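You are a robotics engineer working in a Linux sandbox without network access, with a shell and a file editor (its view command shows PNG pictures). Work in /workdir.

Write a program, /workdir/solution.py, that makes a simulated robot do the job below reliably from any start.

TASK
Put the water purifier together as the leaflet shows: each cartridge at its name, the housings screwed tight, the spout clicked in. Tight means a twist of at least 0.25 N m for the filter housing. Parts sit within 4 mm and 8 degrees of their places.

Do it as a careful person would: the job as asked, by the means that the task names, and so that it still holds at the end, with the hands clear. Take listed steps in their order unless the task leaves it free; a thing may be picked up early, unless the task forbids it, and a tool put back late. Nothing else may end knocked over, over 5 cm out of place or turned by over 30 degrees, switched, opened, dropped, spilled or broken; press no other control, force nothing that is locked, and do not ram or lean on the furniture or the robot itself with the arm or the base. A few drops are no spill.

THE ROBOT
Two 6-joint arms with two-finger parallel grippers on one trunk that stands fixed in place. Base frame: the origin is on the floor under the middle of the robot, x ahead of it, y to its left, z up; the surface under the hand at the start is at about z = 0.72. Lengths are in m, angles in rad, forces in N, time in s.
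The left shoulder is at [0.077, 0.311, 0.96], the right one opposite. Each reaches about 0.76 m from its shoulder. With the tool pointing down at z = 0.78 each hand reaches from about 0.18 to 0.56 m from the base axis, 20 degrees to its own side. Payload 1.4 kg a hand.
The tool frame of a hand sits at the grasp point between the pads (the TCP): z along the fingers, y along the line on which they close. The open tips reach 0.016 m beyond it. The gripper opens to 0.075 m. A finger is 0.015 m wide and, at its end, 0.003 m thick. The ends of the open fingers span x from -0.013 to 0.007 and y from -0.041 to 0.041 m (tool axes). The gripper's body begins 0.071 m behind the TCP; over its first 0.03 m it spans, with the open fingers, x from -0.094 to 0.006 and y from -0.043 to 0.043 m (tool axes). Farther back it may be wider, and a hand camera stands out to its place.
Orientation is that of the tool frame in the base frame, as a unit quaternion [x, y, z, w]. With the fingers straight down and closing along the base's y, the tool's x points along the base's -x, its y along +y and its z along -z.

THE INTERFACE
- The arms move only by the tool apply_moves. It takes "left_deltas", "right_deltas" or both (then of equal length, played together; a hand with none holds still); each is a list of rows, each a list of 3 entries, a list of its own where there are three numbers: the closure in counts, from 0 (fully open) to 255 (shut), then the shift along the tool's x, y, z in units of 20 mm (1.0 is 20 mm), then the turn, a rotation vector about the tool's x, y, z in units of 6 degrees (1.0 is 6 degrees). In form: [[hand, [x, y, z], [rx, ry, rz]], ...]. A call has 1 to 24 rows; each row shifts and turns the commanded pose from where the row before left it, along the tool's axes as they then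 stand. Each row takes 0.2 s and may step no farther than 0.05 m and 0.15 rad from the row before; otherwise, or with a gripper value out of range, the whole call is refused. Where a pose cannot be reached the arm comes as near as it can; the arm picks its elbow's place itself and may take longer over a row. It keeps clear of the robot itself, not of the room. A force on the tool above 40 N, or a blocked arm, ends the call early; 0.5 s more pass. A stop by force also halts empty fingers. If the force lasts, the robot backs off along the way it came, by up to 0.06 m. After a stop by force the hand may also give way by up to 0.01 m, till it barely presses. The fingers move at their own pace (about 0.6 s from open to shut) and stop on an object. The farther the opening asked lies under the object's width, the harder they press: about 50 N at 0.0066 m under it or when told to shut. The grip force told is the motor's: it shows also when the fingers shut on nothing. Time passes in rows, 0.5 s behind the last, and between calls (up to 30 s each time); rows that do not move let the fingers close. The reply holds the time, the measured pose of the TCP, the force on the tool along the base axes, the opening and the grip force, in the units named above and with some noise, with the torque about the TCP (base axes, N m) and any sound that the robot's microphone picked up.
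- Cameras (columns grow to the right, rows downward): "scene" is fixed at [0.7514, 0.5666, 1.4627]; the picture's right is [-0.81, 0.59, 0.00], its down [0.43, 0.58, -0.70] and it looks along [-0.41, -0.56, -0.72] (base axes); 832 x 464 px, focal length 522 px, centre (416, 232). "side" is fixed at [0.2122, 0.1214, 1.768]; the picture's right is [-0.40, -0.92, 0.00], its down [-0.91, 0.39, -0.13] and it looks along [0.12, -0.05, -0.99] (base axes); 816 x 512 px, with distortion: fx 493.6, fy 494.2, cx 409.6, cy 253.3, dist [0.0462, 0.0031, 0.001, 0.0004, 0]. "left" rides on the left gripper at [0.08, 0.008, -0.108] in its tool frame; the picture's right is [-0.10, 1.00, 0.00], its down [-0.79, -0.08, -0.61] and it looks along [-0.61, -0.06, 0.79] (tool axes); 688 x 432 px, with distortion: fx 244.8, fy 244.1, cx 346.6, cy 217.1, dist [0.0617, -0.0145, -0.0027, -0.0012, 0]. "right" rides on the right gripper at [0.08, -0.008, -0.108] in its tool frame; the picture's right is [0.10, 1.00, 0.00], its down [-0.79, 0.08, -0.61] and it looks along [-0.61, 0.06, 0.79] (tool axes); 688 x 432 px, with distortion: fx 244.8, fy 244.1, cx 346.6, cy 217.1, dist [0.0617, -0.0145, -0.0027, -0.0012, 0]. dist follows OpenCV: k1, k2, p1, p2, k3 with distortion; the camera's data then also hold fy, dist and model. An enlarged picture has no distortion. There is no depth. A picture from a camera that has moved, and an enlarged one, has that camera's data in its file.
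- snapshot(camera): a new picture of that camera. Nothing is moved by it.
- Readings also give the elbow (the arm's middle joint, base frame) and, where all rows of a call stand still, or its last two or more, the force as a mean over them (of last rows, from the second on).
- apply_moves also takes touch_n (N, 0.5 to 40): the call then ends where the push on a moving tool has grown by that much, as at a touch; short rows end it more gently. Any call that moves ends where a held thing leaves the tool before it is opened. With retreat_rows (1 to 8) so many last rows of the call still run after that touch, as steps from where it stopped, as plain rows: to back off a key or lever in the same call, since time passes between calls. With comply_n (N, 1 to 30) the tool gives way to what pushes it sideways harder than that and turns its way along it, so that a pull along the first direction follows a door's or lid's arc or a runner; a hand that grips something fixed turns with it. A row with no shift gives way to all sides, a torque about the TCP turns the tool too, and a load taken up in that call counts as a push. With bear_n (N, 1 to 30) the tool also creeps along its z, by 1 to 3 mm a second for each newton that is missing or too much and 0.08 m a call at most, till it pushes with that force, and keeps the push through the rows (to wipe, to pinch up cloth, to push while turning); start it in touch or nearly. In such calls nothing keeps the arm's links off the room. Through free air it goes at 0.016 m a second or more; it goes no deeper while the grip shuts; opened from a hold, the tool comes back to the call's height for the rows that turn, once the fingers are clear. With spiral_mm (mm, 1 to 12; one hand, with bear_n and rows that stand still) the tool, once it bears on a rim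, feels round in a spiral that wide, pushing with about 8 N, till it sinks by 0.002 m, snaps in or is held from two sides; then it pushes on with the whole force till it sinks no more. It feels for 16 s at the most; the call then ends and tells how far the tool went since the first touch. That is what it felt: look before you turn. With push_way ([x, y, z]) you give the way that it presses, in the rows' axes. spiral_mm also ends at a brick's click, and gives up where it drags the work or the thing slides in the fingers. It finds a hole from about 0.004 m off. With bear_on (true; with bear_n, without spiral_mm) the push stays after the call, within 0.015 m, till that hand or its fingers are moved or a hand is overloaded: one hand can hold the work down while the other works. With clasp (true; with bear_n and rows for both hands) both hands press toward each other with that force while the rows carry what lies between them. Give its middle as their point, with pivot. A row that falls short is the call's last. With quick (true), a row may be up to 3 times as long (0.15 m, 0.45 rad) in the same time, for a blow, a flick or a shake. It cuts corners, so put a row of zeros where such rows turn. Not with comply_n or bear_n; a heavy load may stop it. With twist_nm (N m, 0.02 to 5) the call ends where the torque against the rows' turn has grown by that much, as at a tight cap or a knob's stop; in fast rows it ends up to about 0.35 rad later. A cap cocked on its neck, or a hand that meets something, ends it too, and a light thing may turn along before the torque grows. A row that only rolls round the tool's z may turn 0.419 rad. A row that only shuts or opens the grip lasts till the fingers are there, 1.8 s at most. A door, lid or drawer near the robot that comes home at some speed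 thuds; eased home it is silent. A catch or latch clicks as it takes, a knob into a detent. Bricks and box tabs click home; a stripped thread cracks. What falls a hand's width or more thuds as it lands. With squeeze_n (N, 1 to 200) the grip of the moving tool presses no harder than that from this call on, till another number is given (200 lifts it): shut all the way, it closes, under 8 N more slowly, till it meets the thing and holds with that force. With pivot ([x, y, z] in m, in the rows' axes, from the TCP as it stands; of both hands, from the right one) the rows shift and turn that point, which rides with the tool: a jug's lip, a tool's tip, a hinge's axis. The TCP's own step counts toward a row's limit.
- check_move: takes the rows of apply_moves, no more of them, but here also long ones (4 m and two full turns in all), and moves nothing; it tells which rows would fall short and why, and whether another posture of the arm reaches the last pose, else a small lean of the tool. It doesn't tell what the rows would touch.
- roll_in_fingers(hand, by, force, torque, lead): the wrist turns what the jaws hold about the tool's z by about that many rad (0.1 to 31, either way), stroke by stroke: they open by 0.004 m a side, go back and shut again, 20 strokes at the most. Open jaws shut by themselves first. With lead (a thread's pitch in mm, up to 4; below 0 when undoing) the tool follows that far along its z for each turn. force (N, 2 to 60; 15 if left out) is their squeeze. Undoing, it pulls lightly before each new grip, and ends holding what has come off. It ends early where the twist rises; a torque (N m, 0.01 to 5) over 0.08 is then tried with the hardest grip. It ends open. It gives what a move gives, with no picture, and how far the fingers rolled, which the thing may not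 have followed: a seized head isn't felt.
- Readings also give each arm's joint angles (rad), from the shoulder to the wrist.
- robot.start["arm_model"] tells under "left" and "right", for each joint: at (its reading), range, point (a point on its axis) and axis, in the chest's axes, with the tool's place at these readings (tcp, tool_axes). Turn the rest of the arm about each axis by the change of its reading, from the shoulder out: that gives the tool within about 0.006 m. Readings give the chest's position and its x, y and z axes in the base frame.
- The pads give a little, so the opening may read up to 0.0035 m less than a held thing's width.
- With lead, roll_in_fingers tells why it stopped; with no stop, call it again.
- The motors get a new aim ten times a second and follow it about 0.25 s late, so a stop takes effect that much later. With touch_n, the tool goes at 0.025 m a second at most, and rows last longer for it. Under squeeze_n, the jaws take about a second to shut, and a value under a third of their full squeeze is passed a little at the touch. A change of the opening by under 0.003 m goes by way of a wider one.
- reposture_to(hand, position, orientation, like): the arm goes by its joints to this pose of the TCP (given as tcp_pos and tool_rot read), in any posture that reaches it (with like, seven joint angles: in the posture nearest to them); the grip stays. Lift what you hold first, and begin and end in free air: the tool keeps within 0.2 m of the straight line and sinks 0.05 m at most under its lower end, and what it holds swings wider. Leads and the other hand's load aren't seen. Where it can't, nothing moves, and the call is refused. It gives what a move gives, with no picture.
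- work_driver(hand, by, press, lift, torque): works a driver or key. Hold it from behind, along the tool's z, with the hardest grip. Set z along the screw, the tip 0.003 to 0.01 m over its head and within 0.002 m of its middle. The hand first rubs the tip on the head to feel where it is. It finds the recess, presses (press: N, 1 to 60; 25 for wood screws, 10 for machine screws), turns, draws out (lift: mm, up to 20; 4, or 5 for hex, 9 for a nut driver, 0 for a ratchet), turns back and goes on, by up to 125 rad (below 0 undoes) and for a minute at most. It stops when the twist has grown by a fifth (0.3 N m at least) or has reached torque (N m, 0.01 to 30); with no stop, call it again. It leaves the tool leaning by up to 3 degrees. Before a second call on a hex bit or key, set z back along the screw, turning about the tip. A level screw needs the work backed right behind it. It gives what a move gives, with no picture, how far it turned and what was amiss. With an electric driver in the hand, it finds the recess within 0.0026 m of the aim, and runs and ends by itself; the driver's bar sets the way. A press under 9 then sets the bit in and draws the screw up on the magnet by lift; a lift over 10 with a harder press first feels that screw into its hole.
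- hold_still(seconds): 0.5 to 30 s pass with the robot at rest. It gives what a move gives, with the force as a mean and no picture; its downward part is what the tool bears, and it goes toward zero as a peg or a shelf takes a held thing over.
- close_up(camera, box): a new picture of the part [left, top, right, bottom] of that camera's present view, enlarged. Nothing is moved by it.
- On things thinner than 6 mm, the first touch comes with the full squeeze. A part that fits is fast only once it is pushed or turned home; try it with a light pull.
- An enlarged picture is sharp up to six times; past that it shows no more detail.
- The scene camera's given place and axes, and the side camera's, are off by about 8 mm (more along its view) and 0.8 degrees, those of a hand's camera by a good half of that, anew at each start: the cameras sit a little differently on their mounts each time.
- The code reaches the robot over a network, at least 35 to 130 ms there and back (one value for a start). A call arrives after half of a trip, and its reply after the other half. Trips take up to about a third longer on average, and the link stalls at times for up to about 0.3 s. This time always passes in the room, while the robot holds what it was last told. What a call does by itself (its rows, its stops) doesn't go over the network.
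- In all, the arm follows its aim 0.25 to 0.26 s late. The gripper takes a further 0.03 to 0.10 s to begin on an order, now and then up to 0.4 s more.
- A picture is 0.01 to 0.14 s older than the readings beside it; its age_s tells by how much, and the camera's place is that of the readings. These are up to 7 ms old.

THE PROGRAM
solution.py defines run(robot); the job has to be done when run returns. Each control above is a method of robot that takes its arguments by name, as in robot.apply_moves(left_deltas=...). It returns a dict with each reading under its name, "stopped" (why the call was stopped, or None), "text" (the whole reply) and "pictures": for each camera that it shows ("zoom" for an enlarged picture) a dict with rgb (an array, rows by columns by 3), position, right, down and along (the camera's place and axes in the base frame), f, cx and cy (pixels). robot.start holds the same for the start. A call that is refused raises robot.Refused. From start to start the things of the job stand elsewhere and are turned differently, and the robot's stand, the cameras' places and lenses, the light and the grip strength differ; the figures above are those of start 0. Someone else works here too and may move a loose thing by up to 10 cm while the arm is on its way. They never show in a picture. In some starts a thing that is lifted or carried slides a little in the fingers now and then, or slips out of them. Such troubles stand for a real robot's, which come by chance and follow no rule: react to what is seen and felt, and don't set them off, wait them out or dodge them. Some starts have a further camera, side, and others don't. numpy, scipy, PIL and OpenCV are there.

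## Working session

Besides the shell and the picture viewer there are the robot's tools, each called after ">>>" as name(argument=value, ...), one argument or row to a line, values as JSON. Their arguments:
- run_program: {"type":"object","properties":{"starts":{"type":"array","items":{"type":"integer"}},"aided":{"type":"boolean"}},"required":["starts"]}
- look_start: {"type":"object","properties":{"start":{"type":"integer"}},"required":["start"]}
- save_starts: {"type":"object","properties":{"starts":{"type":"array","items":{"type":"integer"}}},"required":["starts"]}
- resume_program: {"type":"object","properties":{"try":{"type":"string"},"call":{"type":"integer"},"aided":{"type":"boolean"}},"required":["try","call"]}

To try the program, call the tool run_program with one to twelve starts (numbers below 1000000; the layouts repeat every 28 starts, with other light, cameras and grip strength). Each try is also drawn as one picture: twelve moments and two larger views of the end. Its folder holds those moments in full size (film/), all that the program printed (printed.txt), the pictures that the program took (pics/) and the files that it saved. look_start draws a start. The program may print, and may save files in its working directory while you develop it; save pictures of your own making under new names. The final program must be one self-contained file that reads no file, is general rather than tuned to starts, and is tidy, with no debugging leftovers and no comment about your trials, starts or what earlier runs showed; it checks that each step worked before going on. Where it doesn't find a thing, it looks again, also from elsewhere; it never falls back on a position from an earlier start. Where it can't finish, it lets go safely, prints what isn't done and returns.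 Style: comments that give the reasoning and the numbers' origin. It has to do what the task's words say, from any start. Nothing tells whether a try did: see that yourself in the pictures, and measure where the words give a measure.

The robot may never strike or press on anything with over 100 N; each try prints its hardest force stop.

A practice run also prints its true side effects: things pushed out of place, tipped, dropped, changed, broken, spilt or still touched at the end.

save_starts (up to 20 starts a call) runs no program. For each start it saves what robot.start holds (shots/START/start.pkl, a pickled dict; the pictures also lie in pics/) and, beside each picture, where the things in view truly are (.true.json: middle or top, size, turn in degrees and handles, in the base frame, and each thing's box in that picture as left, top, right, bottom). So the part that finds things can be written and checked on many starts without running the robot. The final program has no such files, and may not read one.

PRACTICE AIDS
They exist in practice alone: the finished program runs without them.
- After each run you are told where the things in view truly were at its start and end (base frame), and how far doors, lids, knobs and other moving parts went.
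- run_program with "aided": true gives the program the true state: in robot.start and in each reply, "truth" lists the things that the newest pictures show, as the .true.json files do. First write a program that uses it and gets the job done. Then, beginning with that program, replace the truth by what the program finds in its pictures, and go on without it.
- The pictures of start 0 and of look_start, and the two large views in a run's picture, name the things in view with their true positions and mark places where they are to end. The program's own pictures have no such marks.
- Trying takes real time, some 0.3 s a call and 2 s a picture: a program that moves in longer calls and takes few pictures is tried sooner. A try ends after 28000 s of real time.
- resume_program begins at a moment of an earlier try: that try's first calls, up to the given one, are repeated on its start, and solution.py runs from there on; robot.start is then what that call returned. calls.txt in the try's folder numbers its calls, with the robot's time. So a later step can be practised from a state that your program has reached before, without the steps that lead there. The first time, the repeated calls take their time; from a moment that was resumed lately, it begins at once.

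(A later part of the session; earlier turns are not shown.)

>>> run_program(
  starts=[184,194,180,174,179,181,190,191,170,183,187,188],
)

```text
start 184: the program ran to its end; ended at 1181 s after 669 calls; force stops 0; side effects: none; picture: runs/043_start184/film.png
truly, at the start (base frame, m): purifier base middle [0.423, -0.015, 0.745], turned -20.0 degrees; seal ring middle [0.335, 0.156, 0.738], turned -90.0 degrees; sediment cartridge middle [0.481, 0.3, 0.778], turned 9.0 degrees; end plug middle [0.579, 0.314, 0.733], turned -53.0 degrees; seal ring middle [0.425, 0.156, 0.738], turned -90.0 degrees; carbon cartridge middle [0.594, 0.148, 0.77], turned 72.0 degrees; end plug middle [0.27, 0.262, 0.733], turned 85.0 degrees; seal ring middle [0.515, 0.156, 0.738], turned -90.0 degrees; mineral cartridge middle [0.337, 0.317, 0.778], turned -86.0 degrees; end plug middle [0.424, 0.351, 0.733], turned -47.0 degrees; filter housing middle [0.373, -0.27, 0.786], turned -66.0 degrees; filter housing middle [0.465, -0.266, 0.786], turned 76.0 degrees; filter housing middle [0.508, -0.383, 0.794], turned -121.0 degrees; purifier spout middle [0.302, -0.477, 0.834], turned -87.0 degrees; cartridge board middle [0.425, 0.22, 0.731], turned -90.0 degrees; housing board middle [0.398, -0.423, 0.736], turned -87.0 degrees
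truly, at the end (base frame, m): purifier base middle [0.423, -0.015, 0.745], turned -20.0 degrees; seal ring middle [0.492, -0.032, 0.752], turned -128.0 degrees; sediment cartridge middle [0.334, 0.025, 0.8], turned -25.0 degrees; end plug middle [0.491, -0.032, 0.852], turned -96.0 degrees; seal ring middle [0.413, -0.003, 0.752], turned -108.0 degrees; carbon cartridge middle [0.413, -0.003, 0.8], turned 54.0 degrees; end plug middle [0.334, 0.025, 0.852], turned 97.0 degrees; seal ring middle [0.334, 0.025, 0.752], turned -132.0 degrees; mineral cartridge middle [0.491, -0.032, 0.8], turned -80.0 degrees; end plug middle [0.413, -0.003, 0.852], turned -92.0 degrees; filter housing middle [0.413, -0.003, 0.821], turned -54.0 degrees; filter housing middle [0.334, 0.025, 0.821], turned 79.0 degrees; filter housing middle [0.492, -0.032, 0.821], turned -89.0 degrees; purifier spout middle [0.54, -0.051, 0.853], turned -21.0 degrees; housing board middle [0.398, -0.423, 0.736], turned -87.0 degrees; side rail middle [0.44, 0.511, 0.742], turned 0.0 degrees
The purifier is put together.
time 1181.2 calls 670 669 wall 1452 robot 1388 cpu 44

start 194: the program ran to its end; ended at 1632 s after 900 calls; force stops 0; side effects: none; picture: runs/043_start194/film.png
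truly, at the start (base frame, m): purifier base middle [0.405, -0.026, 0.745], turned -9.0 degrees; seal ring middle [0.385, 0.256, 0.738], turned -90.0 degrees; sediment cartridge middle [0.51, 0.444, 0.77], turned -1.0 degrees; end plug middle [0.307, 0.139, 0.733], turned -142.0 degrees; seal ring middle [0.475, 0.256, 0.738], turned -90.0 degrees; carbon cartridge middle [0.734, 0.242, 0.77], turned -57.0 degrees; end plug middle [0.462, 0.171, 0.733], turned 51.0 degrees; seal ring middle [0.565, 0.256, 0.738], turned -90.0 degrees; mineral cartridge middle [0.27, 0.335, 0.77], turned -60.0 degrees; end plug middle [0.399, 0.193, 0.733], turned -103.0 degrees; filter housing middle [0.283, -0.107, 0.747], turned 58.0 degrees; filter housing middle [0.478, -0.107, 0.772], turned -99.0 degrees; filter housing middle [0.615, -0.245, 0.794], turned 63.0 degrees; purifier spout middle [0.386, -0.303, 0.834], turned -90.0 degrees; side rail middle [0.49, 0.611, 0.742], turned 0.0 degrees; post cap middle [0.355, 0.732, 0.737], turned -90.0 degrees
truly, at the end (base frame, m): purifier base middle [0.405, -0.026, 0.745], turned -9.0 degrees; seal ring middle [0.31, -0.002, 0.752], turned -116.0 degrees; sediment cartridge middle [0.31, -0.002, 0.8], turned -77.0 degrees; end plug middle [0.475, -0.029, 0.852], turned -160.0 degrees; seal ring middle [0.476, -0.029, 0.752], turned -64.0 degrees; carbon cartridge middle [0.392, -0.015, 0.8], turned -91.0 degrees; end plug middle [0.393, -0.016, 0.852], turned 26.0 degrees; seal ring middle [0.393, -0.016, 0.752], turned -128.0 degrees; mineral cartridge middle [0.475, -0.029, 0.8], turned -27.0 degrees; end plug middle [0.31, -0.003, 0.852], turned -160.0 degrees; filter housing middle [0.31, -0.002, 0.821], turned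 -129.0 degrees; filter housing middle [0.393, -0.015, 0.821], turned 167.0 degrees; filter housing middle [0.476, -0.029, 0.821], turned 89.0 degrees; purifier spout middle [0.526, -0.039, 0.853], turned -11.0 degrees; cartridge board middle [0.475, 0.32, 0.731], turned -90.0 degrees; tea packet middle [0.48, -0.59, 0.731], turned -82.0 degrees
Mishap: the housing is not where it was.
The purifier is put together.
time 1632.0 calls 901 900 wall 1958 robot 1858 cpu 77

start 180: the program ran to its end; ended at 1761 s after 1005 calls; force stops 0; side effects: none; picture: runs/043_start180/film.png
truly, at the start (base frame, m): purifier base middle [0.52, -0.122, 0.745], turned -98.0 degrees; seal ring middle [0.357, 0.12, 0.738], turned -93.0 degrees; sediment cartridge middle [0.531, 0.352, 0.738], turned -91.0 degrees; end plug middle [0.377, -0.011, 0.733], turned -83.0 degrees; seal ring middle [0.447, 0.115, 0.738], turned -93.0 degrees; carbon cartridge middle [0.569, 0.26, 0.778], turned -102.0 degrees; end plug middle [0.634, 0.152, 0.733], turned -119.0 degrees; seal ring middle [0.536, 0.11, 0.738], turned -93.0 degrees; mineral cartridge middle [0.332, 0.35, 0.77], turned -170.0 degrees; end plug middle [0.394, 0.295, 0.733], turned 10.0 degrees; filter housing middle [0.364, -0.209, 0.746], turned 173.0 degrees; filter housing middle [0.407, -0.436, 0.794], turned 169.0 degrees; filter housing middle [0.654, -0.439, 0.747], turned 65.0 degrees; purifier spout middle [0.315, -0.434, 0.834], turned -114.0 degrees; post cap middle [0.355, 0.632, 0.737], turned -90.0 degrees; side rail middle [0.49, 0.511, 0.742], turned 0.0 degrees
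truly, at the end (base frame, m): purifier base middle [0.52, -0.122, 0.745], turned -98.0 degrees; seal ring middle [0.542, -0.026, 0.752], turned -122.0 degrees; sediment cartridge middle [0.542, -0.026, 0.8], turned -98.0 degrees; end plug middle [0.542, -0.026, 0.852], turned -92.0 degrees; seal ring middle [0.53, -0.109, 0.752], turned -118.0 degrees; carbon cartridge middle [0.529, -0.109, 0.8], turned -136.0 degrees; end plug middle [0.529, -0.109, 0.852], turned -73.0 degrees; seal ring middle [0.518, -0.192, 0.752], turned -133.0 degrees; mineral cartridge middle [0.517, -0.192, 0.8], turned 86.0 degrees; end plug middle [0.517, -0.192, 0.852], turned -75.0 degrees; filter housing middle [0.53, -0.109, 0.821], turned 169.0 degrees; filter housing middle [0.542, -0.026, 0.821], turned -80.0 degrees; filter housing middle [0.518, -0.192, 0.821], turned -98.0 degrees; purifier spout middle [0.508, -0.243, 0.853], turned -98.0 degrees; housing board middle [0.425, -0.428, 0.736], turned -114.0 degrees; side rail middle [0.49, 0.511, 0.742], turned 0.0 degrees
Mishap: the sediment cartridge is not where it was.
Mishap: the end plug has slipped in the fingers.
Mishap: the end plug is not where it was.
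The purifier is put together.
time 1760.6 calls 1006 1005 wall 2043 robot 1927 cpu 95

start 174: the program ran to its end; ended at 1411 s after 825 calls; force stops 0; side effects: none; picture: runs/043_start174/film.png
truly, at the start (base frame, m): purifier base middle [0.468, 0.067, 0.745], turned -90.0 degrees; seal ring middle [0.377, 0.275, 0.738], turned -89.0 degrees; sediment cartridge middle [0.452, 0.495, 0.77], turned 42.0 degrees; end plug middle [0.247, 0.293, 0.733], turned 101.0 degrees; seal ring middle [0.467, 0.277, 0.738], turned -89.0 degrees; carbon cartridge middle [0.548, 0.506, 0.77], turned 141.0 degrees; end plug middle [0.579, 0.157, 0.733], turned -110.0 degrees; seal ring middle [0.557, 0.279, 0.738], turned -89.0 degrees; mineral cartridge middle [0.269, 0.425, 0.77], turned -68.0 degrees; end plug middle [0.304, 0.516, 0.733], turned -122.0 degrees; filter housing middle [0.244, -0.18, 0.786], turned 117.0 degrees; filter housing middle [0.338, -0.118, 0.786], turned 17.0 degrees; filter housing middle [0.463, -0.28, 0.794], turned 176.0 degrees; purifier spout middle [0.38, -0.334, 0.834], turned -88.0 degrees; cartridge board middle [0.466, 0.341, 0.731], turned -89.0 degrees; housing board middle [0.477, -0.281, 0.736], turned -88.0 degrees
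truly, at the end (base frame, m): purifier base middle [0.468, 0.068, 0.745], turned -91.0 degrees; seal ring middle [0.476, 0.081, 0.752], turned -103.0 degrees; sediment cartridge middle [0.476, 0.165, 0.8], turned 4.0 degrees; end plug middle [0.476, 0.082, 0.852], turned 8.0 degrees; seal ring middle [0.475, -0.002, 0.752], turned -123.0 degrees; carbon cartridge middle [0.476, 0.081, 0.8], turned 64.0 degrees; end plug middle [0.475, -0.003, 0.852], turned -109.0 degrees; seal ring middle [0.476, 0.165, 0.752], turned -102.0 degrees; mineral cartridge middle [0.475, -0.002, 0.8], turned -180.0 degrees; end plug middle [0.476, 0.165, 0.852], turned -152.0 degrees; filter housing middle [0.476, 0.081, 0.821], turned 173.0 degrees; filter housing middle [0.475, -0.003, 0.821], turned 50.0 degrees; filter housing middle [0.476, 0.165, 0.821], turned -144.0 degrees; purifier spout middle [0.473, -0.055, 0.853], turned -90.0 degrees; tea packet middle [0.43, -0.54, 0.731], turned -82.0 degrees; cartridge board middle [0.466, 0.341, 0.731], turned -89.0 degrees
Mishap: the end plug is not where it was.
The purifier is put together.
time 1410.7 calls 826 825 wall 1636 robot 1554 cpu 64

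start 179: the program ran to its end; ended at 1287 s after 716 calls; force stops 0; side effects: none; picture: runs/043_start179/film.png
truly, at the start (base frame, m): purifier base middle [0.417, -0.14, 0.745], turned -103.0 degrees; seal ring middle [0.273, 0.086, 0.738], turned -87.0 degrees; sediment cartridge middle [0.54, 0.324, 0.77], turned 155.0 degrees; end plug middle [0.266, -0.121, 0.733], turned -67.0 degrees; seal ring middle [0.363, 0.091, 0.738], turned -87.0 degrees; carbon cartridge middle [0.59, 0.189, 0.77], turned 169.0 degrees; end plug middle [0.199, -0.031, 0.733], turned -62.0 degrees; seal ring middle [0.453, 0.095, 0.738], turned -87.0 degrees; mineral cartridge middle [0.31, 0.3, 0.77], turned -85.0 degrees; end plug middle [0.211, 0.112, 0.733], turned -1.0 degrees; filter housing middle [0.216, -0.289, 0.786], turned -97.0 degrees; filter housing middle [0.371, -0.383, 0.794], turned -26.0 degrees; filter housing middle [0.396, -0.477, 0.794], turned 39.0 degrees; purifier spout middle [0.273, -0.496, 0.834], turned -92.0 degrees; side rail middle [0.39, 0.461, 0.742], turned 0.0 degrees; side rail middle [0.39, 0.515, 0.742], turned 0.0 degrees
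truly, at the end (base frame, m): purifier base middle [0.417, -0.14, 0.745], turned -103.0 degrees; seal ring middle [0.428, -0.128, 0.752], turned -145.0 degrees; sediment cartridge middle [0.446, -0.046, 0.8], turned 114.0 degrees; end plug middle [0.446, -0.046, 0.852], turned -94.0 degrees; seal ring middle [0.446, -0.046, 0.752], turned -109.0 degrees; carbon cartridge middle [0.427, -0.128, 0.8], turned 159.0 degrees; end plug middle [0.409, -0.21, 0.852], turned -52.0 degrees; seal ring middle [0.409, -0.21, 0.752], turned -93.0 degrees; mineral cartridge middle [0.409, -0.21, 0.8], turned 141.0 degrees; end plug middle [0.427, -0.128, 0.852], turned 82.0 degrees; filter housing middle [0.409, -0.21, 0.821], turned 41.0 degrees; filter housing middle [0.428, -0.128, 0.821], turned 38.0 degrees; filter housing middle [0.446, -0.046, 0.821], turned 112.0 degrees; purifier spout middle [0.396, -0.26, 0.853], turned -104.0 degrees; side rail middle [0.39, 0.461, 0.742], turned 0.0 degrees; housing board middle [0.373, -0.45, 0.736], turned -92.0 degrees
The purifier is put together.
time 1286.4 calls 717 716 wall 1548 robot 1488 cpu 46

start 181: the program ran to its end; ended at 1476 s after 786 calls; force stops 0; side effects: none; picture: runs/043_start181/film.png
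truly, at the start (base frame, m): purifier base middle [0.394, -0.016, 0.745], turned 93.0 degrees; seal ring middle [0.279, 0.197, 0.738], turned -88.0 degrees; sediment cartridge middle [0.333, 0.354, 0.778], turned 8.0 degrees; end plug middle [0.538, 0.235, 0.733], turned 153.0 degrees; seal ring middle [0.369, 0.2, 0.738], turned -88.0 degrees; carbon cartridge middle [0.455, 0.418, 0.77], turned 53.0 degrees; end plug middle [0.192, 0.008, 0.733], turned 159.0 degrees; seal ring middle [0.458, 0.204, 0.738], turned -88.0 degrees; mineral cartridge middle [0.232, 0.296, 0.778], turned -118.0 degrees; end plug middle [0.219, 0.098, 0.733], turned -70.0 degrees; filter housing middle [0.238, -0.227, 0.786], turned -12.0 degrees; filter housing middle [0.382, -0.39, 0.794], turned 157.0 degrees; filter housing middle [0.316, -0.222, 0.746], turned 22.0 degrees; purifier spout middle [0.27, -0.452, 0.834], turned -74.0 degrees; cartridge board middle [0.366, 0.264, 0.731], turned -88.0 degrees; housing board middle [0.35, -0.377, 0.736], turned -74.0 degrees
truly, at the end (base frame, m): purifier base middle [0.393, -0.016, 0.745], turned 92.0 degrees; seal ring middle [0.389, -0.115, 0.752], turned -53.0 degrees; sediment cartridge middle [0.389, -0.115, 0.8], turned -109.0 degrees; end plug middle [0.385, -0.031, 0.852], turned 122.0 degrees; seal ring middle [0.383, 0.053, 0.752], turned -121.0 degrees; carbon cartridge middle [0.385, -0.031, 0.8], turned 14.0 degrees; end plug middle [0.389, -0.115, 0.852], turned 137.0 degrees; seal ring middle [0.386, -0.031, 0.752], turned -125.0 degrees; mineral cartridge middle [0.382, 0.053, 0.8], turned -130.0 degrees; end plug middle [0.382, 0.053, 0.852], turned -165.0 degrees; filter housing middle [0.382, 0.053, 0.821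], turned -53.0 degrees; filter housing middle [0.386, -0.031, 0.821], turned -154.0 degrees; filter housing middle [0.389, -0.115, 0.821], turned -59.0 degrees; purifier spout middle [0.382, 0.105, 0.853], turned 93.0 degrees; housing board middle [0.35, -0.377, 0.736], turned -74.0 degrees; side rail middle [0.39, 0.561, 0.742], turned 0.0 degrees
Mishap: the housing is not where it was.
The purifier is put together.
time 1475.6 calls 787 786 wall 1666 robot 1584 cpu 61

start 190: the program ran to its end; ended at 1275 s after 748 calls; force stops 0; side effects: none; picture: runs/043_start190/film.png
truly, at the start (base frame, m): purifier base middle [0.395, -0.13, 0.745], turned -90.0 degrees; seal ring middle [0.299, 0.074, 0.738], turned -84.0 degrees; sediment cartridge middle [0.308, 0.296, 0.77], turned -53.0 degrees; end plug middle [0.219, 0.228, 0.733], turned 69.0 degrees; seal ring middle [0.389, 0.083, 0.738], turned -84.0 degrees; carbon cartridge middle [0.503, 0.247, 0.778], turned -127.0 degrees; end plug middle [0.296, -0.164, 0.733], turned -146.0 degrees; seal ring middle [0.478, 0.092, 0.738], turned -84.0 degrees; mineral cartridge middle [0.197, 0.139, 0.737], turned 96.0 degrees; end plug middle [0.487, -0.019, 0.733], turned -40.0 degrees; filter housing middle [0.295, -0.305, 0.786], turned 86.0 degrees; filter housing middle [0.433, -0.466, 0.794], turned 8.0 degrees; filter housing middle [0.504, -0.307, 0.786], turned 7.0 degrees; purifier spout middle [0.322, -0.564, 0.834], turned -73.0 degrees; cartridge board middle [0.383, 0.147, 0.731], turned -84.0 degrees; housing board middle [0.401, -0.488, 0.736], turned -73.0 degrees
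truly, at the end (base frame, m): purifier base middle [0.395, -0.13, 0.745], turned -90.0 degrees; seal ring middle [0.404, -0.032, 0.752], turned -88.0 degrees; sediment cartridge middle [0.403, -0.032, 0.8], turned -48.0 degrees; end plug middle [0.402, -0.2, 0.852], turned -42.0 degrees; seal ring middle [0.403, -0.115, 0.752], turned -107.0 degrees; carbon cartridge middle [0.403, -0.116, 0.8], turned -175.0 degrees; end plug middle [0.403, -0.032, 0.852], turned -154.0 degrees; seal ring middle [0.403, -0.2, 0.752], turned -119.0 degrees; mineral cartridge middle [0.402, -0.2, 0.8], turned 136.0 degrees; end plug middle [0.402, -0.116, 0.852], turned -90.0 degrees; filter housing middle [0.403, -0.2, 0.821], turned 80.0 degrees; filter housing middle [0.403, -0.032, 0.821], turned 47.0 degrees; filter housing middle [0.403, -0.116, 0.821], turned 60.0 degrees; purifier spout middle [0.401, -0.252, 0.853], turned -90.0 degrees; side rail middle [0.39, 0.461, 0.742], turned 0.0 degrees; side rail middle [0.39, 0.515, 0.742], turned 0.0 degrees
The purifier is put together.
time 1274.7 calls 749 748 wall 1535 robot 1470 cpu 49

start 191: the program ran to its end; ended at 1313 s after 763 calls; force stops 0; side effects: none; picture: runs/043_start191/film.png
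truly, at the start (base frame, m): purifier base middle [0.458, -0.073, 0.745], turned -95.0 degrees; seal ring middle [0.302, 0.181, 0.738], turned -99.0 degrees; sediment cartridge middle [0.383, 0.303, 0.778], turned 138.0 degrees; end plug middle [0.467, 0.396, 0.733], turned 179.0 degrees; seal ring middle [0.391, 0.167, 0.738], turned -99.0 degrees; carbon cartridge middle [0.609, 0.181, 0.77], turned 174.0 degrees; end plug middle [0.355, 0.041, 0.733], turned 111.0 degrees; seal ring middle [0.48, 0.152, 0.738], turned -99.0 degrees; mineral cartridge middle [0.284, 0.309, 0.778], turned -116.0 degrees; end plug middle [0.475, 0.255, 0.741], turned -56.0 degrees; filter housing middle [0.237, -0.176, 0.786], turned -88.0 degrees; filter housing middle [0.454, -0.324, 0.794], turned -94.0 degrees; filter housing middle [0.53, -0.392, 0.794], turned 34.0 degrees; purifier spout middle [0.302, -0.383, 0.834], turned -101.0 degrees; cartridge board middle [0.401, 0.23, 0.731], turned -99.0 degrees; tea packet middle [0.43, -0.64, 0.731], turned -82.0 degrees
truly, at the end (base frame, m): purifier base middle [0.458, -0.073, 0.745], turned -95.0 degrees; seal ring middle [0.46, -0.143, 0.752], turned -133.0 degrees; sediment cartridge middle [0.474, 0.024, 0.8], turned 74.0 degrees; end plug middle [0.46, -0.143, 0.852], turned 124.0 degrees; seal ring middle [0.474, 0.024, 0.752], turned -113.0 degrees; carbon cartridge middle [0.467, -0.059, 0.8], turned 112.0 degrees; end plug middle [0.467, -0.059, 0.852], turned 94.0 degrees; seal ring middle [0.467, -0.06, 0.752], turned -130.0 degrees; mineral cartridge middle [0.46, -0.143, 0.8], turned 153.0 degrees; end plug middle [0.474, 0.024, 0.852], turned -90.0 degrees; filter housing middle [0.461, -0.143, 0.821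], turned -128.0 degrees; filter housing middle [0.474, 0.024, 0.821], turned -24.0 degrees; filter housing middle [0.467, -0.059, 0.821], turned 72.0 degrees; purifier spout middle [0.455, -0.195, 0.853], turned -95.0 degrees; housing board middle [0.408, -0.352, 0.736], turned -100.0 degrees; side rail middle [0.44, 0.561, 0.742], turned 0.0 degrees
The purifier is put together.
time 1313.1 calls 764 763 wall 1549 robot 1475 cpu 53

start 170: the program ran to its end; ended at 1644 s after 886 calls; force stops 0; side effects: none; picture: runs/043_start170/film.png
truly, at the start (base frame, m): purifier base middle [0.397, 0.007, 0.745], turned 171.0 degrees; seal ring middle [0.416, 0.167, 0.738], turned -87.0 degrees; sediment cartridge middle [0.431, 0.314, 0.778], turned 100.0 degrees; end plug middle [0.616, 0.066, 0.733], turned -156.0 degrees; seal ring middle [0.506, 0.172, 0.738], turned -87.0 degrees; carbon cartridge middle [0.53, 0.41, 0.737], turned 89.0 degrees; end plug middle [0.585, -0.037, 0.733], turned 176.0 degrees; seal ring middle [0.596, 0.177, 0.738], turned -87.0 degrees; mineral cartridge middle [0.316, 0.308, 0.77], turned -180.0 degrees; end plug middle [0.357, 0.25, 0.733], turned -67.0 degrees; filter housing middle [0.353, -0.241, 0.786], turned -175.0 degrees; filter housing middle [0.456, -0.163, 0.786], turned 38.0 degrees; filter housing middle [0.612, -0.398, 0.794], turned 23.0 degrees; purifier spout middle [0.387, -0.46, 0.834], turned -106.0 degrees; cartridge board middle [0.503, 0.236, 0.731], turned -87.0 degrees; housing board middle [0.495, -0.439, 0.736], turned -106.0 degrees
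truly, at the end (base frame, m): purifier base middle [0.397, 0.007, 0.745], turned 171.0 degrees; seal ring middle [0.493, -0.016, 0.752], turned -107.0 degrees; sediment cartridge middle [0.492, -0.016, 0.8], turned 30.0 degrees; end plug middle [0.326, 0.01, 0.852], turned 176.0 degrees; seal ring middle [0.409, -0.003, 0.752], turned -117.0 degrees; carbon cartridge middle [0.409, -0.003, 0.8], turned 30.0 degrees; end plug middle [0.409, -0.004, 0.852], turned -169.0 degrees; seal ring middle [0.327, 0.009, 0.752], turned -119.0 degrees; mineral cartridge middle [0.326, 0.01, 0.8], turned 128.0 degrees; end plug middle [0.492, -0.016, 0.852], turned -95.0 degrees; filter housing middle [0.409, -0.003, 0.821], turned 176.0 degrees; filter housing middle [0.493, -0.016, 0.821], turned 68.0 degrees; filter housing middle [0.326, 0.01, 0.821], turned 56.0 degrees; purifier spout middle [0.275, 0.019, 0.853], turned 171.0 degrees; housing board middle [0.495, -0.439, 0.736], turned -106.0 degrees; side rail middle [0.49, 0.511, 0.742], turned 0.0 degrees
Mishap: stopped in row 14 (left hand): the held thing left the tool; the commanded pose is now the measured one.
Mishap: the carbon cartridge has slipped in the fingers.
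The purifier is put together.
time 1643.5 calls 887 886 wall 1942 robot 1821 cpu 97

start 183: the program ran to its end; ended at 1422 s after 794 calls; force stops 0; side effects: none; picture: runs/043_start183/film.png
truly, at the start (base frame, m): purifier base middle [0.546, -0.068, 0.745], turned 105.0 degrees; seal ring middle [0.351, 0.226, 0.738], turned -96.0 degrees; sediment cartridge middle [0.469, 0.377, 0.778], turned -123.0 degrees; end plug middle [0.409, -0.054, 0.733], turned 139.0 degrees; seal ring middle [0.44, 0.217, 0.738], turned -96.0 degrees; carbon cartridge middle [0.674, 0.308, 0.77], turned 26.0 degrees; end plug middle [0.406, 0.052, 0.733], turned -105.0 degrees; seal ring middle [0.53, 0.207, 0.738], turned -96.0 degrees; mineral cartridge middle [0.369, 0.38, 0.778], turned 16.0 degrees; end plug middle [0.446, 0.125, 0.733], turned 41.0 degrees; filter housing middle [0.372, -0.314, 0.794], turned -85.0 degrees; filter housing middle [0.536, -0.361, 0.794], turned 144.0 degrees; filter housing middle [0.65, -0.322, 0.786], turned -131.0 degrees; purifier spout middle [0.371, -0.404, 0.834], turned -86.0 degrees; side rail middle [0.49, 0.561, 0.742], turned 0.0 degrees; side rail middle [0.49, 0.615, 0.742], turned 0.0 degrees
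truly, at the end (base frame, m): purifier base middle [0.546, -0.068, 0.745], turned 105.0 degrees; seal ring middle [0.541, -0.084, 0.752], turned -133.0 degrees; sediment cartridge middle [0.564, -0.165, 0.8], turned 172.0 degrees; end plug middle [0.541, -0.084, 0.852], turned 127.0 degrees; seal ring middle [0.52, -0.003, 0.752], turned -125.0 degrees; carbon cartridge middle [0.542, -0.084, 0.8], turned -20.0 degrees; end plug middle [0.52, -0.002, 0.852], turned -113.0 degrees; seal ring middle [0.564, -0.165, 0.752], turned -147.0 degrees; mineral cartridge middle [0.519, -0.003, 0.8], turned -41.0 degrees; end plug middle [0.564, -0.165, 0.852], turned 9.0 degrees; filter housing middle [0.542, -0.084, 0.821], turned -38.0 degrees; filter housing middle [0.52, -0.003, 0.821], turned -157.0 degrees; filter housing middle [0.563, -0.165, 0.821], turned -81.0 degrees; purifier spout middle [0.508, 0.048, 0.853], turned 105.0 degrees; housing board middle [0.465, -0.347, 0.736], turned -85.0 degrees; cartridge board middle [0.447, 0.28, 0.731], turned -96.0 degrees
The purifier is put together.
time 1422.3 calls 795 794 wall 1753 robot 1679 cpu 56

start 187: the program ran to its end; ended at 1608 s after 945 calls; force stops 0; side effects: none; picture: runs/043_start187/film.png
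truly, at the start (base frame, m): purifier base middle [0.539, 0.089, 0.745], turned -128.0 degrees; seal ring middle [0.435, 0.306, 0.738], turned -90.0 degrees; sediment cartridge middle [0.514, 0.452, 0.778], turned 76.0 degrees; end plug middle [0.483, 0.51, 0.733], turned 114.0 degrees; seal ring middle [0.525, 0.306, 0.738], turned -90.0 degrees; carbon cartridge middle [0.648, 0.45, 0.778], turned 75.0 degrees; end plug middle [0.581, 0.413, 0.741], turned -6.0 degrees; seal ring middle [0.615, 0.306, 0.738], turned -90.0 degrees; mineral cartridge middle [0.404, 0.427, 0.778], turned -15.0 degrees; end plug middle [0.36, 0.341, 0.733], turned -23.0 degrees; filter housing middle [0.435, -0.116, 0.786], turned 10.0 degrees; filter housing middle [0.487, -0.292, 0.794], turned 82.0 degrees; filter housing middle [0.641, -0.115, 0.746], turned 164.0 degrees; purifier spout middle [0.401, -0.316, 0.834], turned -93.0 degrees; housing board middle [0.502, -0.271, 0.736], turned -93.0 degrees; tea packet middle [0.53, -0.54, 0.731], turned -82.0 degrees
truly, at the end (base frame, m): purifier base middle [0.539, 0.09, 0.745], turned -128.0 degrees; seal ring middle [0.554, 0.096, 0.752], turned -110.0 degrees; sediment cartridge middle [0.605, 0.163, 0.8], turned 11.0 degrees; end plug middle [0.554, 0.097, 0.852], turned 81.0 degrees; seal ring middle [0.605, 0.163, 0.752], turned -114.0 degrees; carbon cartridge middle [0.554, 0.097, 0.8], turned 45.0 degrees; end plug middle [0.605, 0.163, 0.852], turned -26.0 degrees; seal ring middle [0.503, 0.03, 0.752], turned -129.0 degrees; mineral cartridge middle [0.503, 0.03, 0.8], turned -59.0 degrees; end plug middle [0.502, 0.03, 0.852], turned -54.0 degrees; filter housing middle [0.605, 0.163, 0.821], turned 23.0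 degrees; filter housing middle [0.554, 0.097, 0.821], turned 155.0 degrees; filter housing middle [0.503, 0.03, 0.821], turned 138.0 degrees; purifier spout middle [0.469, -0.01, 0.853], turned -127.0 degrees; housing board middle [0.501, -0.271, 0.736], turned -93.0 degrees; cartridge board middle [0.525, 0.37, 0.731], turned -90.0 degrees
The purifier is put together.
time 1607.5 calls 946 945 wall 1984 robot 1888 cpu 75

start 188: the program ran to its end; ended at 1477 s after 880 calls; force stops 0; side effects: none; picture: runs/043_start188/film.png
truly, at the start (base frame, m): purifier base middle [0.569, 0.078, 0.745], turned 94.0 degrees; seal ring middle [0.426, 0.309, 0.738], turned -89.0 degrees; sediment cartridge middle [0.511, 0.458, 0.778], turned 32.0 degrees; end plug middle [0.377, 0.075, 0.733], turned 180.0 degrees; seal ring middle [0.516, 0.311, 0.738], turned -89.0 degrees; carbon cartridge middle [0.618, 0.453, 0.778], turned -39.0 degrees; end plug middle [0.423, 0.212, 0.733], turned 101.0 degrees; seal ring middle [0.606, 0.313, 0.738], turned -89.0 degrees; mineral cartridge middle [0.325, 0.452, 0.77], turned 130.0 degrees; end plug middle [0.359, 0.202, 0.733], turned -176.0 degrees; filter housing middle [0.382, -0.119, 0.786], turned -11.0 degrees; filter housing middle [0.436, -0.128, 0.751], turned -148.0 degrees; filter housing middle [0.651, -0.198, 0.794], turned 56.0 degrees; purifier spout middle [0.455, -0.323, 0.834], turned -88.0 degrees; tea packet middle [0.53, -0.54, 0.731], turned -82.0 degrees; housing board middle [0.551, -0.269, 0.736], turned -88.0 degrees
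truly, at the end (base frame, m): purifier base middle [0.568, 0.078, 0.745], turned 93.0 degrees; seal ring middle [0.561, 0.063, 0.752], turned -113.0 degrees; sediment cartridge middle [0.565, -0.021, 0.8], turned -34.0 degrees; end plug middle [0.565, -0.02, 0.852], turned 149.0 degrees; seal ring middle [0.566, -0.021, 0.752], turned -127.0 degrees; carbon cartridge middle [0.56, 0.064, 0.8], turned -89.0 degrees; end plug middle [0.56, 0.063, 0.852], turned 86.0 degrees; seal ring middle [0.556, 0.147, 0.752], turned -107.0 degrees; mineral cartridge middle [0.556, 0.147, 0.8], turned 65.0 degrees; end plug middle [0.556, 0.147, 0.852], turned -150.0 degrees; filter housing middle [0.565, -0.021, 0.821], turned -29.0 degrees; filter housing middle [0.556, 0.147, 0.821], turned 80.0 degrees; filter housing middle [0.561, 0.063, 0.821], turned 89.0 degrees; purifier spout middle [0.554, 0.2, 0.853], turned 96.0 degrees; cartridge board middle [0.515, 0.375, 0.731], turned -89.0 degrees; tea packet middle [0.53, -0.54, 0.731], turned -82.0 degrees
The purifier is put together.
time 1476.8 calls 881 880 wall 1878 robot 1802 cpu 61
```

```bash
cd /workdir; for r in runs/043*; do s=$(grep -E "SOUND" $r/notes.txt | sed -e 's/SOUND (heard: //' -e 's/)//' | tr '\n' ';'); echo "$(basename $r) $s | $(grep 'SPOUT YAW' $r/notes.txt | tail -1)"; done; cat src/89_turn.py; grep -E "TIGHT|STROKE|proof|PROOF" runs/043_start187/notes.txt | tail -12 | cut -c1-200
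```

```text
043_start170 831 snap;854 pop;874 snap; | 885 SPOUT YAW [-0.624  0.18  -0.793] -0.6236
043_start174 809 snap; | 824 SPOUT YAW [ 0.722  0.974 -0.444] 0.7221
043_start179 705 snap; | 716 SPOUT YAW [-1.2 -0.9 -1.9] -1.158
043_start180 994 snap; | 1004 SPOUT YAW [-0.52   0.398 -0.632] -0.5196
043_start181 728 snap;753 pop;776 snap; | 785 SPOUT YAW [-0.217 -0.11  -0.595] -0.2174
043_start183 781 snap; | 793 SPOUT YAW [ 0.232 -0.848 -0.339] -0.3391
043_start184 655 snap; | 668 SPOUT YAW [-2.1 -2.1 -0.1] -2.085
043_start187 883 snap;909 pop;928 snap; | 943 SPOUT YAW [ 1.3 -1.9 -0.1] -0.0626
043_start188 870 snap; | 879 SPOUT YAW [3.2 2.4 3. ] 3.034
043_start190 737 snap; | 747 SPOUT YAW [ 1.2 -0.1  0.3] 0.3233
043_start191 751 snap; | 762 SPOUT YAW [0.314 0.314 0.222] 0.3143
043_start194 886 snap; | 899 SPOUT YAW [-1.2 -2.2 -1.1] -1.234


# ---------------------------------------------------------------- turning fitted parts

STEP = math.radians(10)
# Twists (N m) with a margin over the 0.25 that is asked; the reading is good to about 0.05.
ENOUGH, FIRM = 0.31, 0.4


class Orbit:
    """The way of a hand round the axis of a fitted part, by one hold; spin 0 is the part's seat."""

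    def __init__(self, job, arm, part, hold):
        self.job, self.arm, self.part, self.hold, self.spin = job, arm, part, hold, None
        self.seat = part.seat

    def tool(self, spin):
        return self.job.base.mark.pose @ self.seat @ pose(about_z(spin)) @ self.hold

    def enter(self, spin):
        """Bring the open hand round the part."""
        job, self.spin = self.job, spin
        way = job.come_near(self.arm, self.part, self.tool(spin), 0.013)
        near = job.tool(self.arm)
        if job.base_moved(self.arm):
            raise Trouble("the base has been moved")
        if length((job.tool(self.arm) - near)[:3, 3]) > 0.025:
            way = job.come_near(self.arm, self.part, self.tool(spin), 0.013)
        job.close_in(self.arm, self.tool(spin), way)

    def go(self, spin, pace, **options):
        spins = np.linspace(self.spin, spin, 2 + int(abs(spin - self.spin) / STEP))[1:]
        try:
            self.job.glide(self.arm, self.tool(spins), pace, **options)
        finally:
            self.spin = spin + difference(self.job.tool(self.arm), self.tool(spin))[2]

    def close(self, squeeze):
        if not self.job.close_on(self.arm, self.part, squeeze):
            raise Trouble(f"the fingers missed the {self.part.name}")

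    def open(self):
        self.arm.relax()
        self.arm.set_opening(self.part.width + 0.013)


class Turner(Fitter):
    """Screws the housings down."""

    def longest_stroke(self, part):
        """The orbit that needs the fewest strokes with the least strain: its highest and lowest spin,
        and the spin at which the hand comes and goes."""
        for self.brush, bend in ((0, 0.75), (0.004, 0.6)):
            holding, coming, tools = self.table(part, self.where(part), SPINS, (0,), 0.013)
            # With its elbow nearly straight, the arm strays from its aim and shoves the base.
            straight = np.array([backward(arm.side, tools)[..., 2] < bend for arm in self.arms])
            holding[straight] = coming[straight] = np.inf
            choices = []
            for arm, hold, spin in zip(*np.nonzero(np.isfinite(coming))):
                costs = np.roll(holding[arm, hold], -spin)
                ahead, behind = (np.append(side < 2, False).argmin() for side in (costs[1:], costs[:0:-1]))
                strain = np.append(costs[:ahead + 1], costs[len(costs) - behind:]).mean() + part.grip.costs[hold]
                cost = 12 / (ahead + behind + 0.01) + strain + abs(part.grip.leans[hold]) + 0.1 * coming[arm, hold, spin]
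                choices.append((cost, arm, hold, STEP * (spin + np.array([ahead, -behind, 0]))))
            if choices and min(choices)[0] < 12:
                _, arm, hold, spins = min(choices)
                cost = min(choices)[0]  # dev
                note("ORBIT", self.arms[arm].name, math.degrees(part.grip.leans[hold]), part.grip.costs[hold], np.degrees(spins), cost)
                return Orbit(self, self.arms[arm], part, part.grip.holds[hold]), *spins
        raise Trouble("no hand can turn the housing")

    def twist(self, arm):
        return arm.reading("torque")[2]

    def stroke(self, orbit, end):
        """Turn clockwise, bearing down lightly, to the end or until it gets stiff. Returns whether it did.

        With a squeeze of 30 N the pads slip at about 0.55 N m, well before the thread can strip.
        """
        part, spin, stiff = orbit.part, orbit.spin, False
        # A housing that is due to be tight gets short strokes, so that the base is never spun round.
        end = max(end, spin - max((3.15 - part.turns) * 2 * math.pi, 0.4))
        orbit.close(30)
        while spin > end + 0.03 and not stiff:
            # The thread has three turns; near their end the twist is felt after each short step.
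            step = min(np.clip((2.9 - part.turns) * 2 * math.pi, 0.2, 1.35), spin - end)
            spin, part.turns = spin - step, part.turns + step / (2 * math.pi)
            orbit.go(spin, 0.02, force=-(3 if part.turns < 2.9 else 5) * Z, rest=1)
            note("turn", math.degrees(orbit.spin), np.array(orbit.arm.reading("torque")), np.array(orbit.arm.reading("wrist_force")), orbit.arm.opening)
            # A free housing reads up to 0.16 N m.
            stiff = self.twist(orbit.arm) > 0.28
        orbit.open()
        return stiff

    def test_twist(self, orbit):
        """The twist that the housing stands, tried up to FIRM. The joints' friction shows in the
        torque, so the same turn is first made with open fingers. Bearing down keeps the base still."""
        orbit.go(orbit.spin - 0.08, 0.006)
        idle, start, most = self.twist(orbit.arm), orbit.spin, 0
        orbit.close(45)
        for angle in (0.04, 0.06, 0.08, 0.1, 0.12, 0.14):
            if most < FIRM:
                orbit.go(start - angle, 0.006, force=-6 * Z)
                most = max(most, self.twist(orbit.arm) - idle)
                note("TIGHT?", angle, math.degrees(orbit.spin - start), idle, np.array(orbit.arm.reading("torque")), np.array(orbit.arm.reading("wrist_force")))
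        orbit.open()
        return most

    def tighten(self, seat):
        """Tight is a housing that stands the twist FIRM once or ENOUGH twice, or takes the base along."""
        part = self.fitted_at(self.housings, seat)
        orbit, start, end, door = self.longest_stroke(part)
        orbit.enter(door)
        stiff, proofs, most, before = False, 0, part.turns + 4.2, self.base.mark.pose
        while proofs < 2 and part.turns < most:
            orbit.go(start, 0.02)
            self.look(orbit.arm, None, [self.base])
            if part.turns < 2.5:
                before = self.base.mark.pose
            if stiff or part.turns > 3.14:
                twist = self.test_twist(orbit)
                proofs += (twist > ENOUGH) + (twist > FIRM) + 2 * (difference(before, self.base.mark.pose)[2] > 0.2)
            if proofs < 2:
                stiff = self.stroke(orbit, end)
                note("STROKE", part.turns * 360, stiff)
        orbit.go(door, 0.02)
        self.back_off(orbit.arm, part)
        if proofs < 2:
            raise Trouble("the housing does not get tight")
        part.seat = at_height(part.seat, HOUSING_SEAT)
        self.find_at(part, part.seat, orbit.arm)
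        # Where it does not show, the count of its turns has to tell.
        part.tight = length(self.offset(part, self.base.mark.pose @ part.seat)) < 0.0045 if part.mark else part.turns > 2.7
        part.mark = None
        if not part.tight:
            raise Trouble("the housing is stiff but not down on its seal")


683 TIGHT? 0.04 -0.789 0.08 [0.25 0.13 0.45] [ 8.5 -5.2  5.8]
684 TIGHT? 0.06 -1.17 0.08 [0.23 0.   0.56] [ 6.2 -5.2  5.6]
756 STROKE 129.9 False
764 STROKE 259.7 False
772 STROKE 389.7 False
780 STROKE 519.8 False
788 STROKE 649.8 False
796 STROKE 779.8 False
804 STROKE 909.7 False
812 STROKE 1040 False
823 STROKE 1097 True
828 TIGHT? 0.04 -1.027 0.09 [0.49 0.44 0.54] [ 5.9 -7.8  6.8]
```

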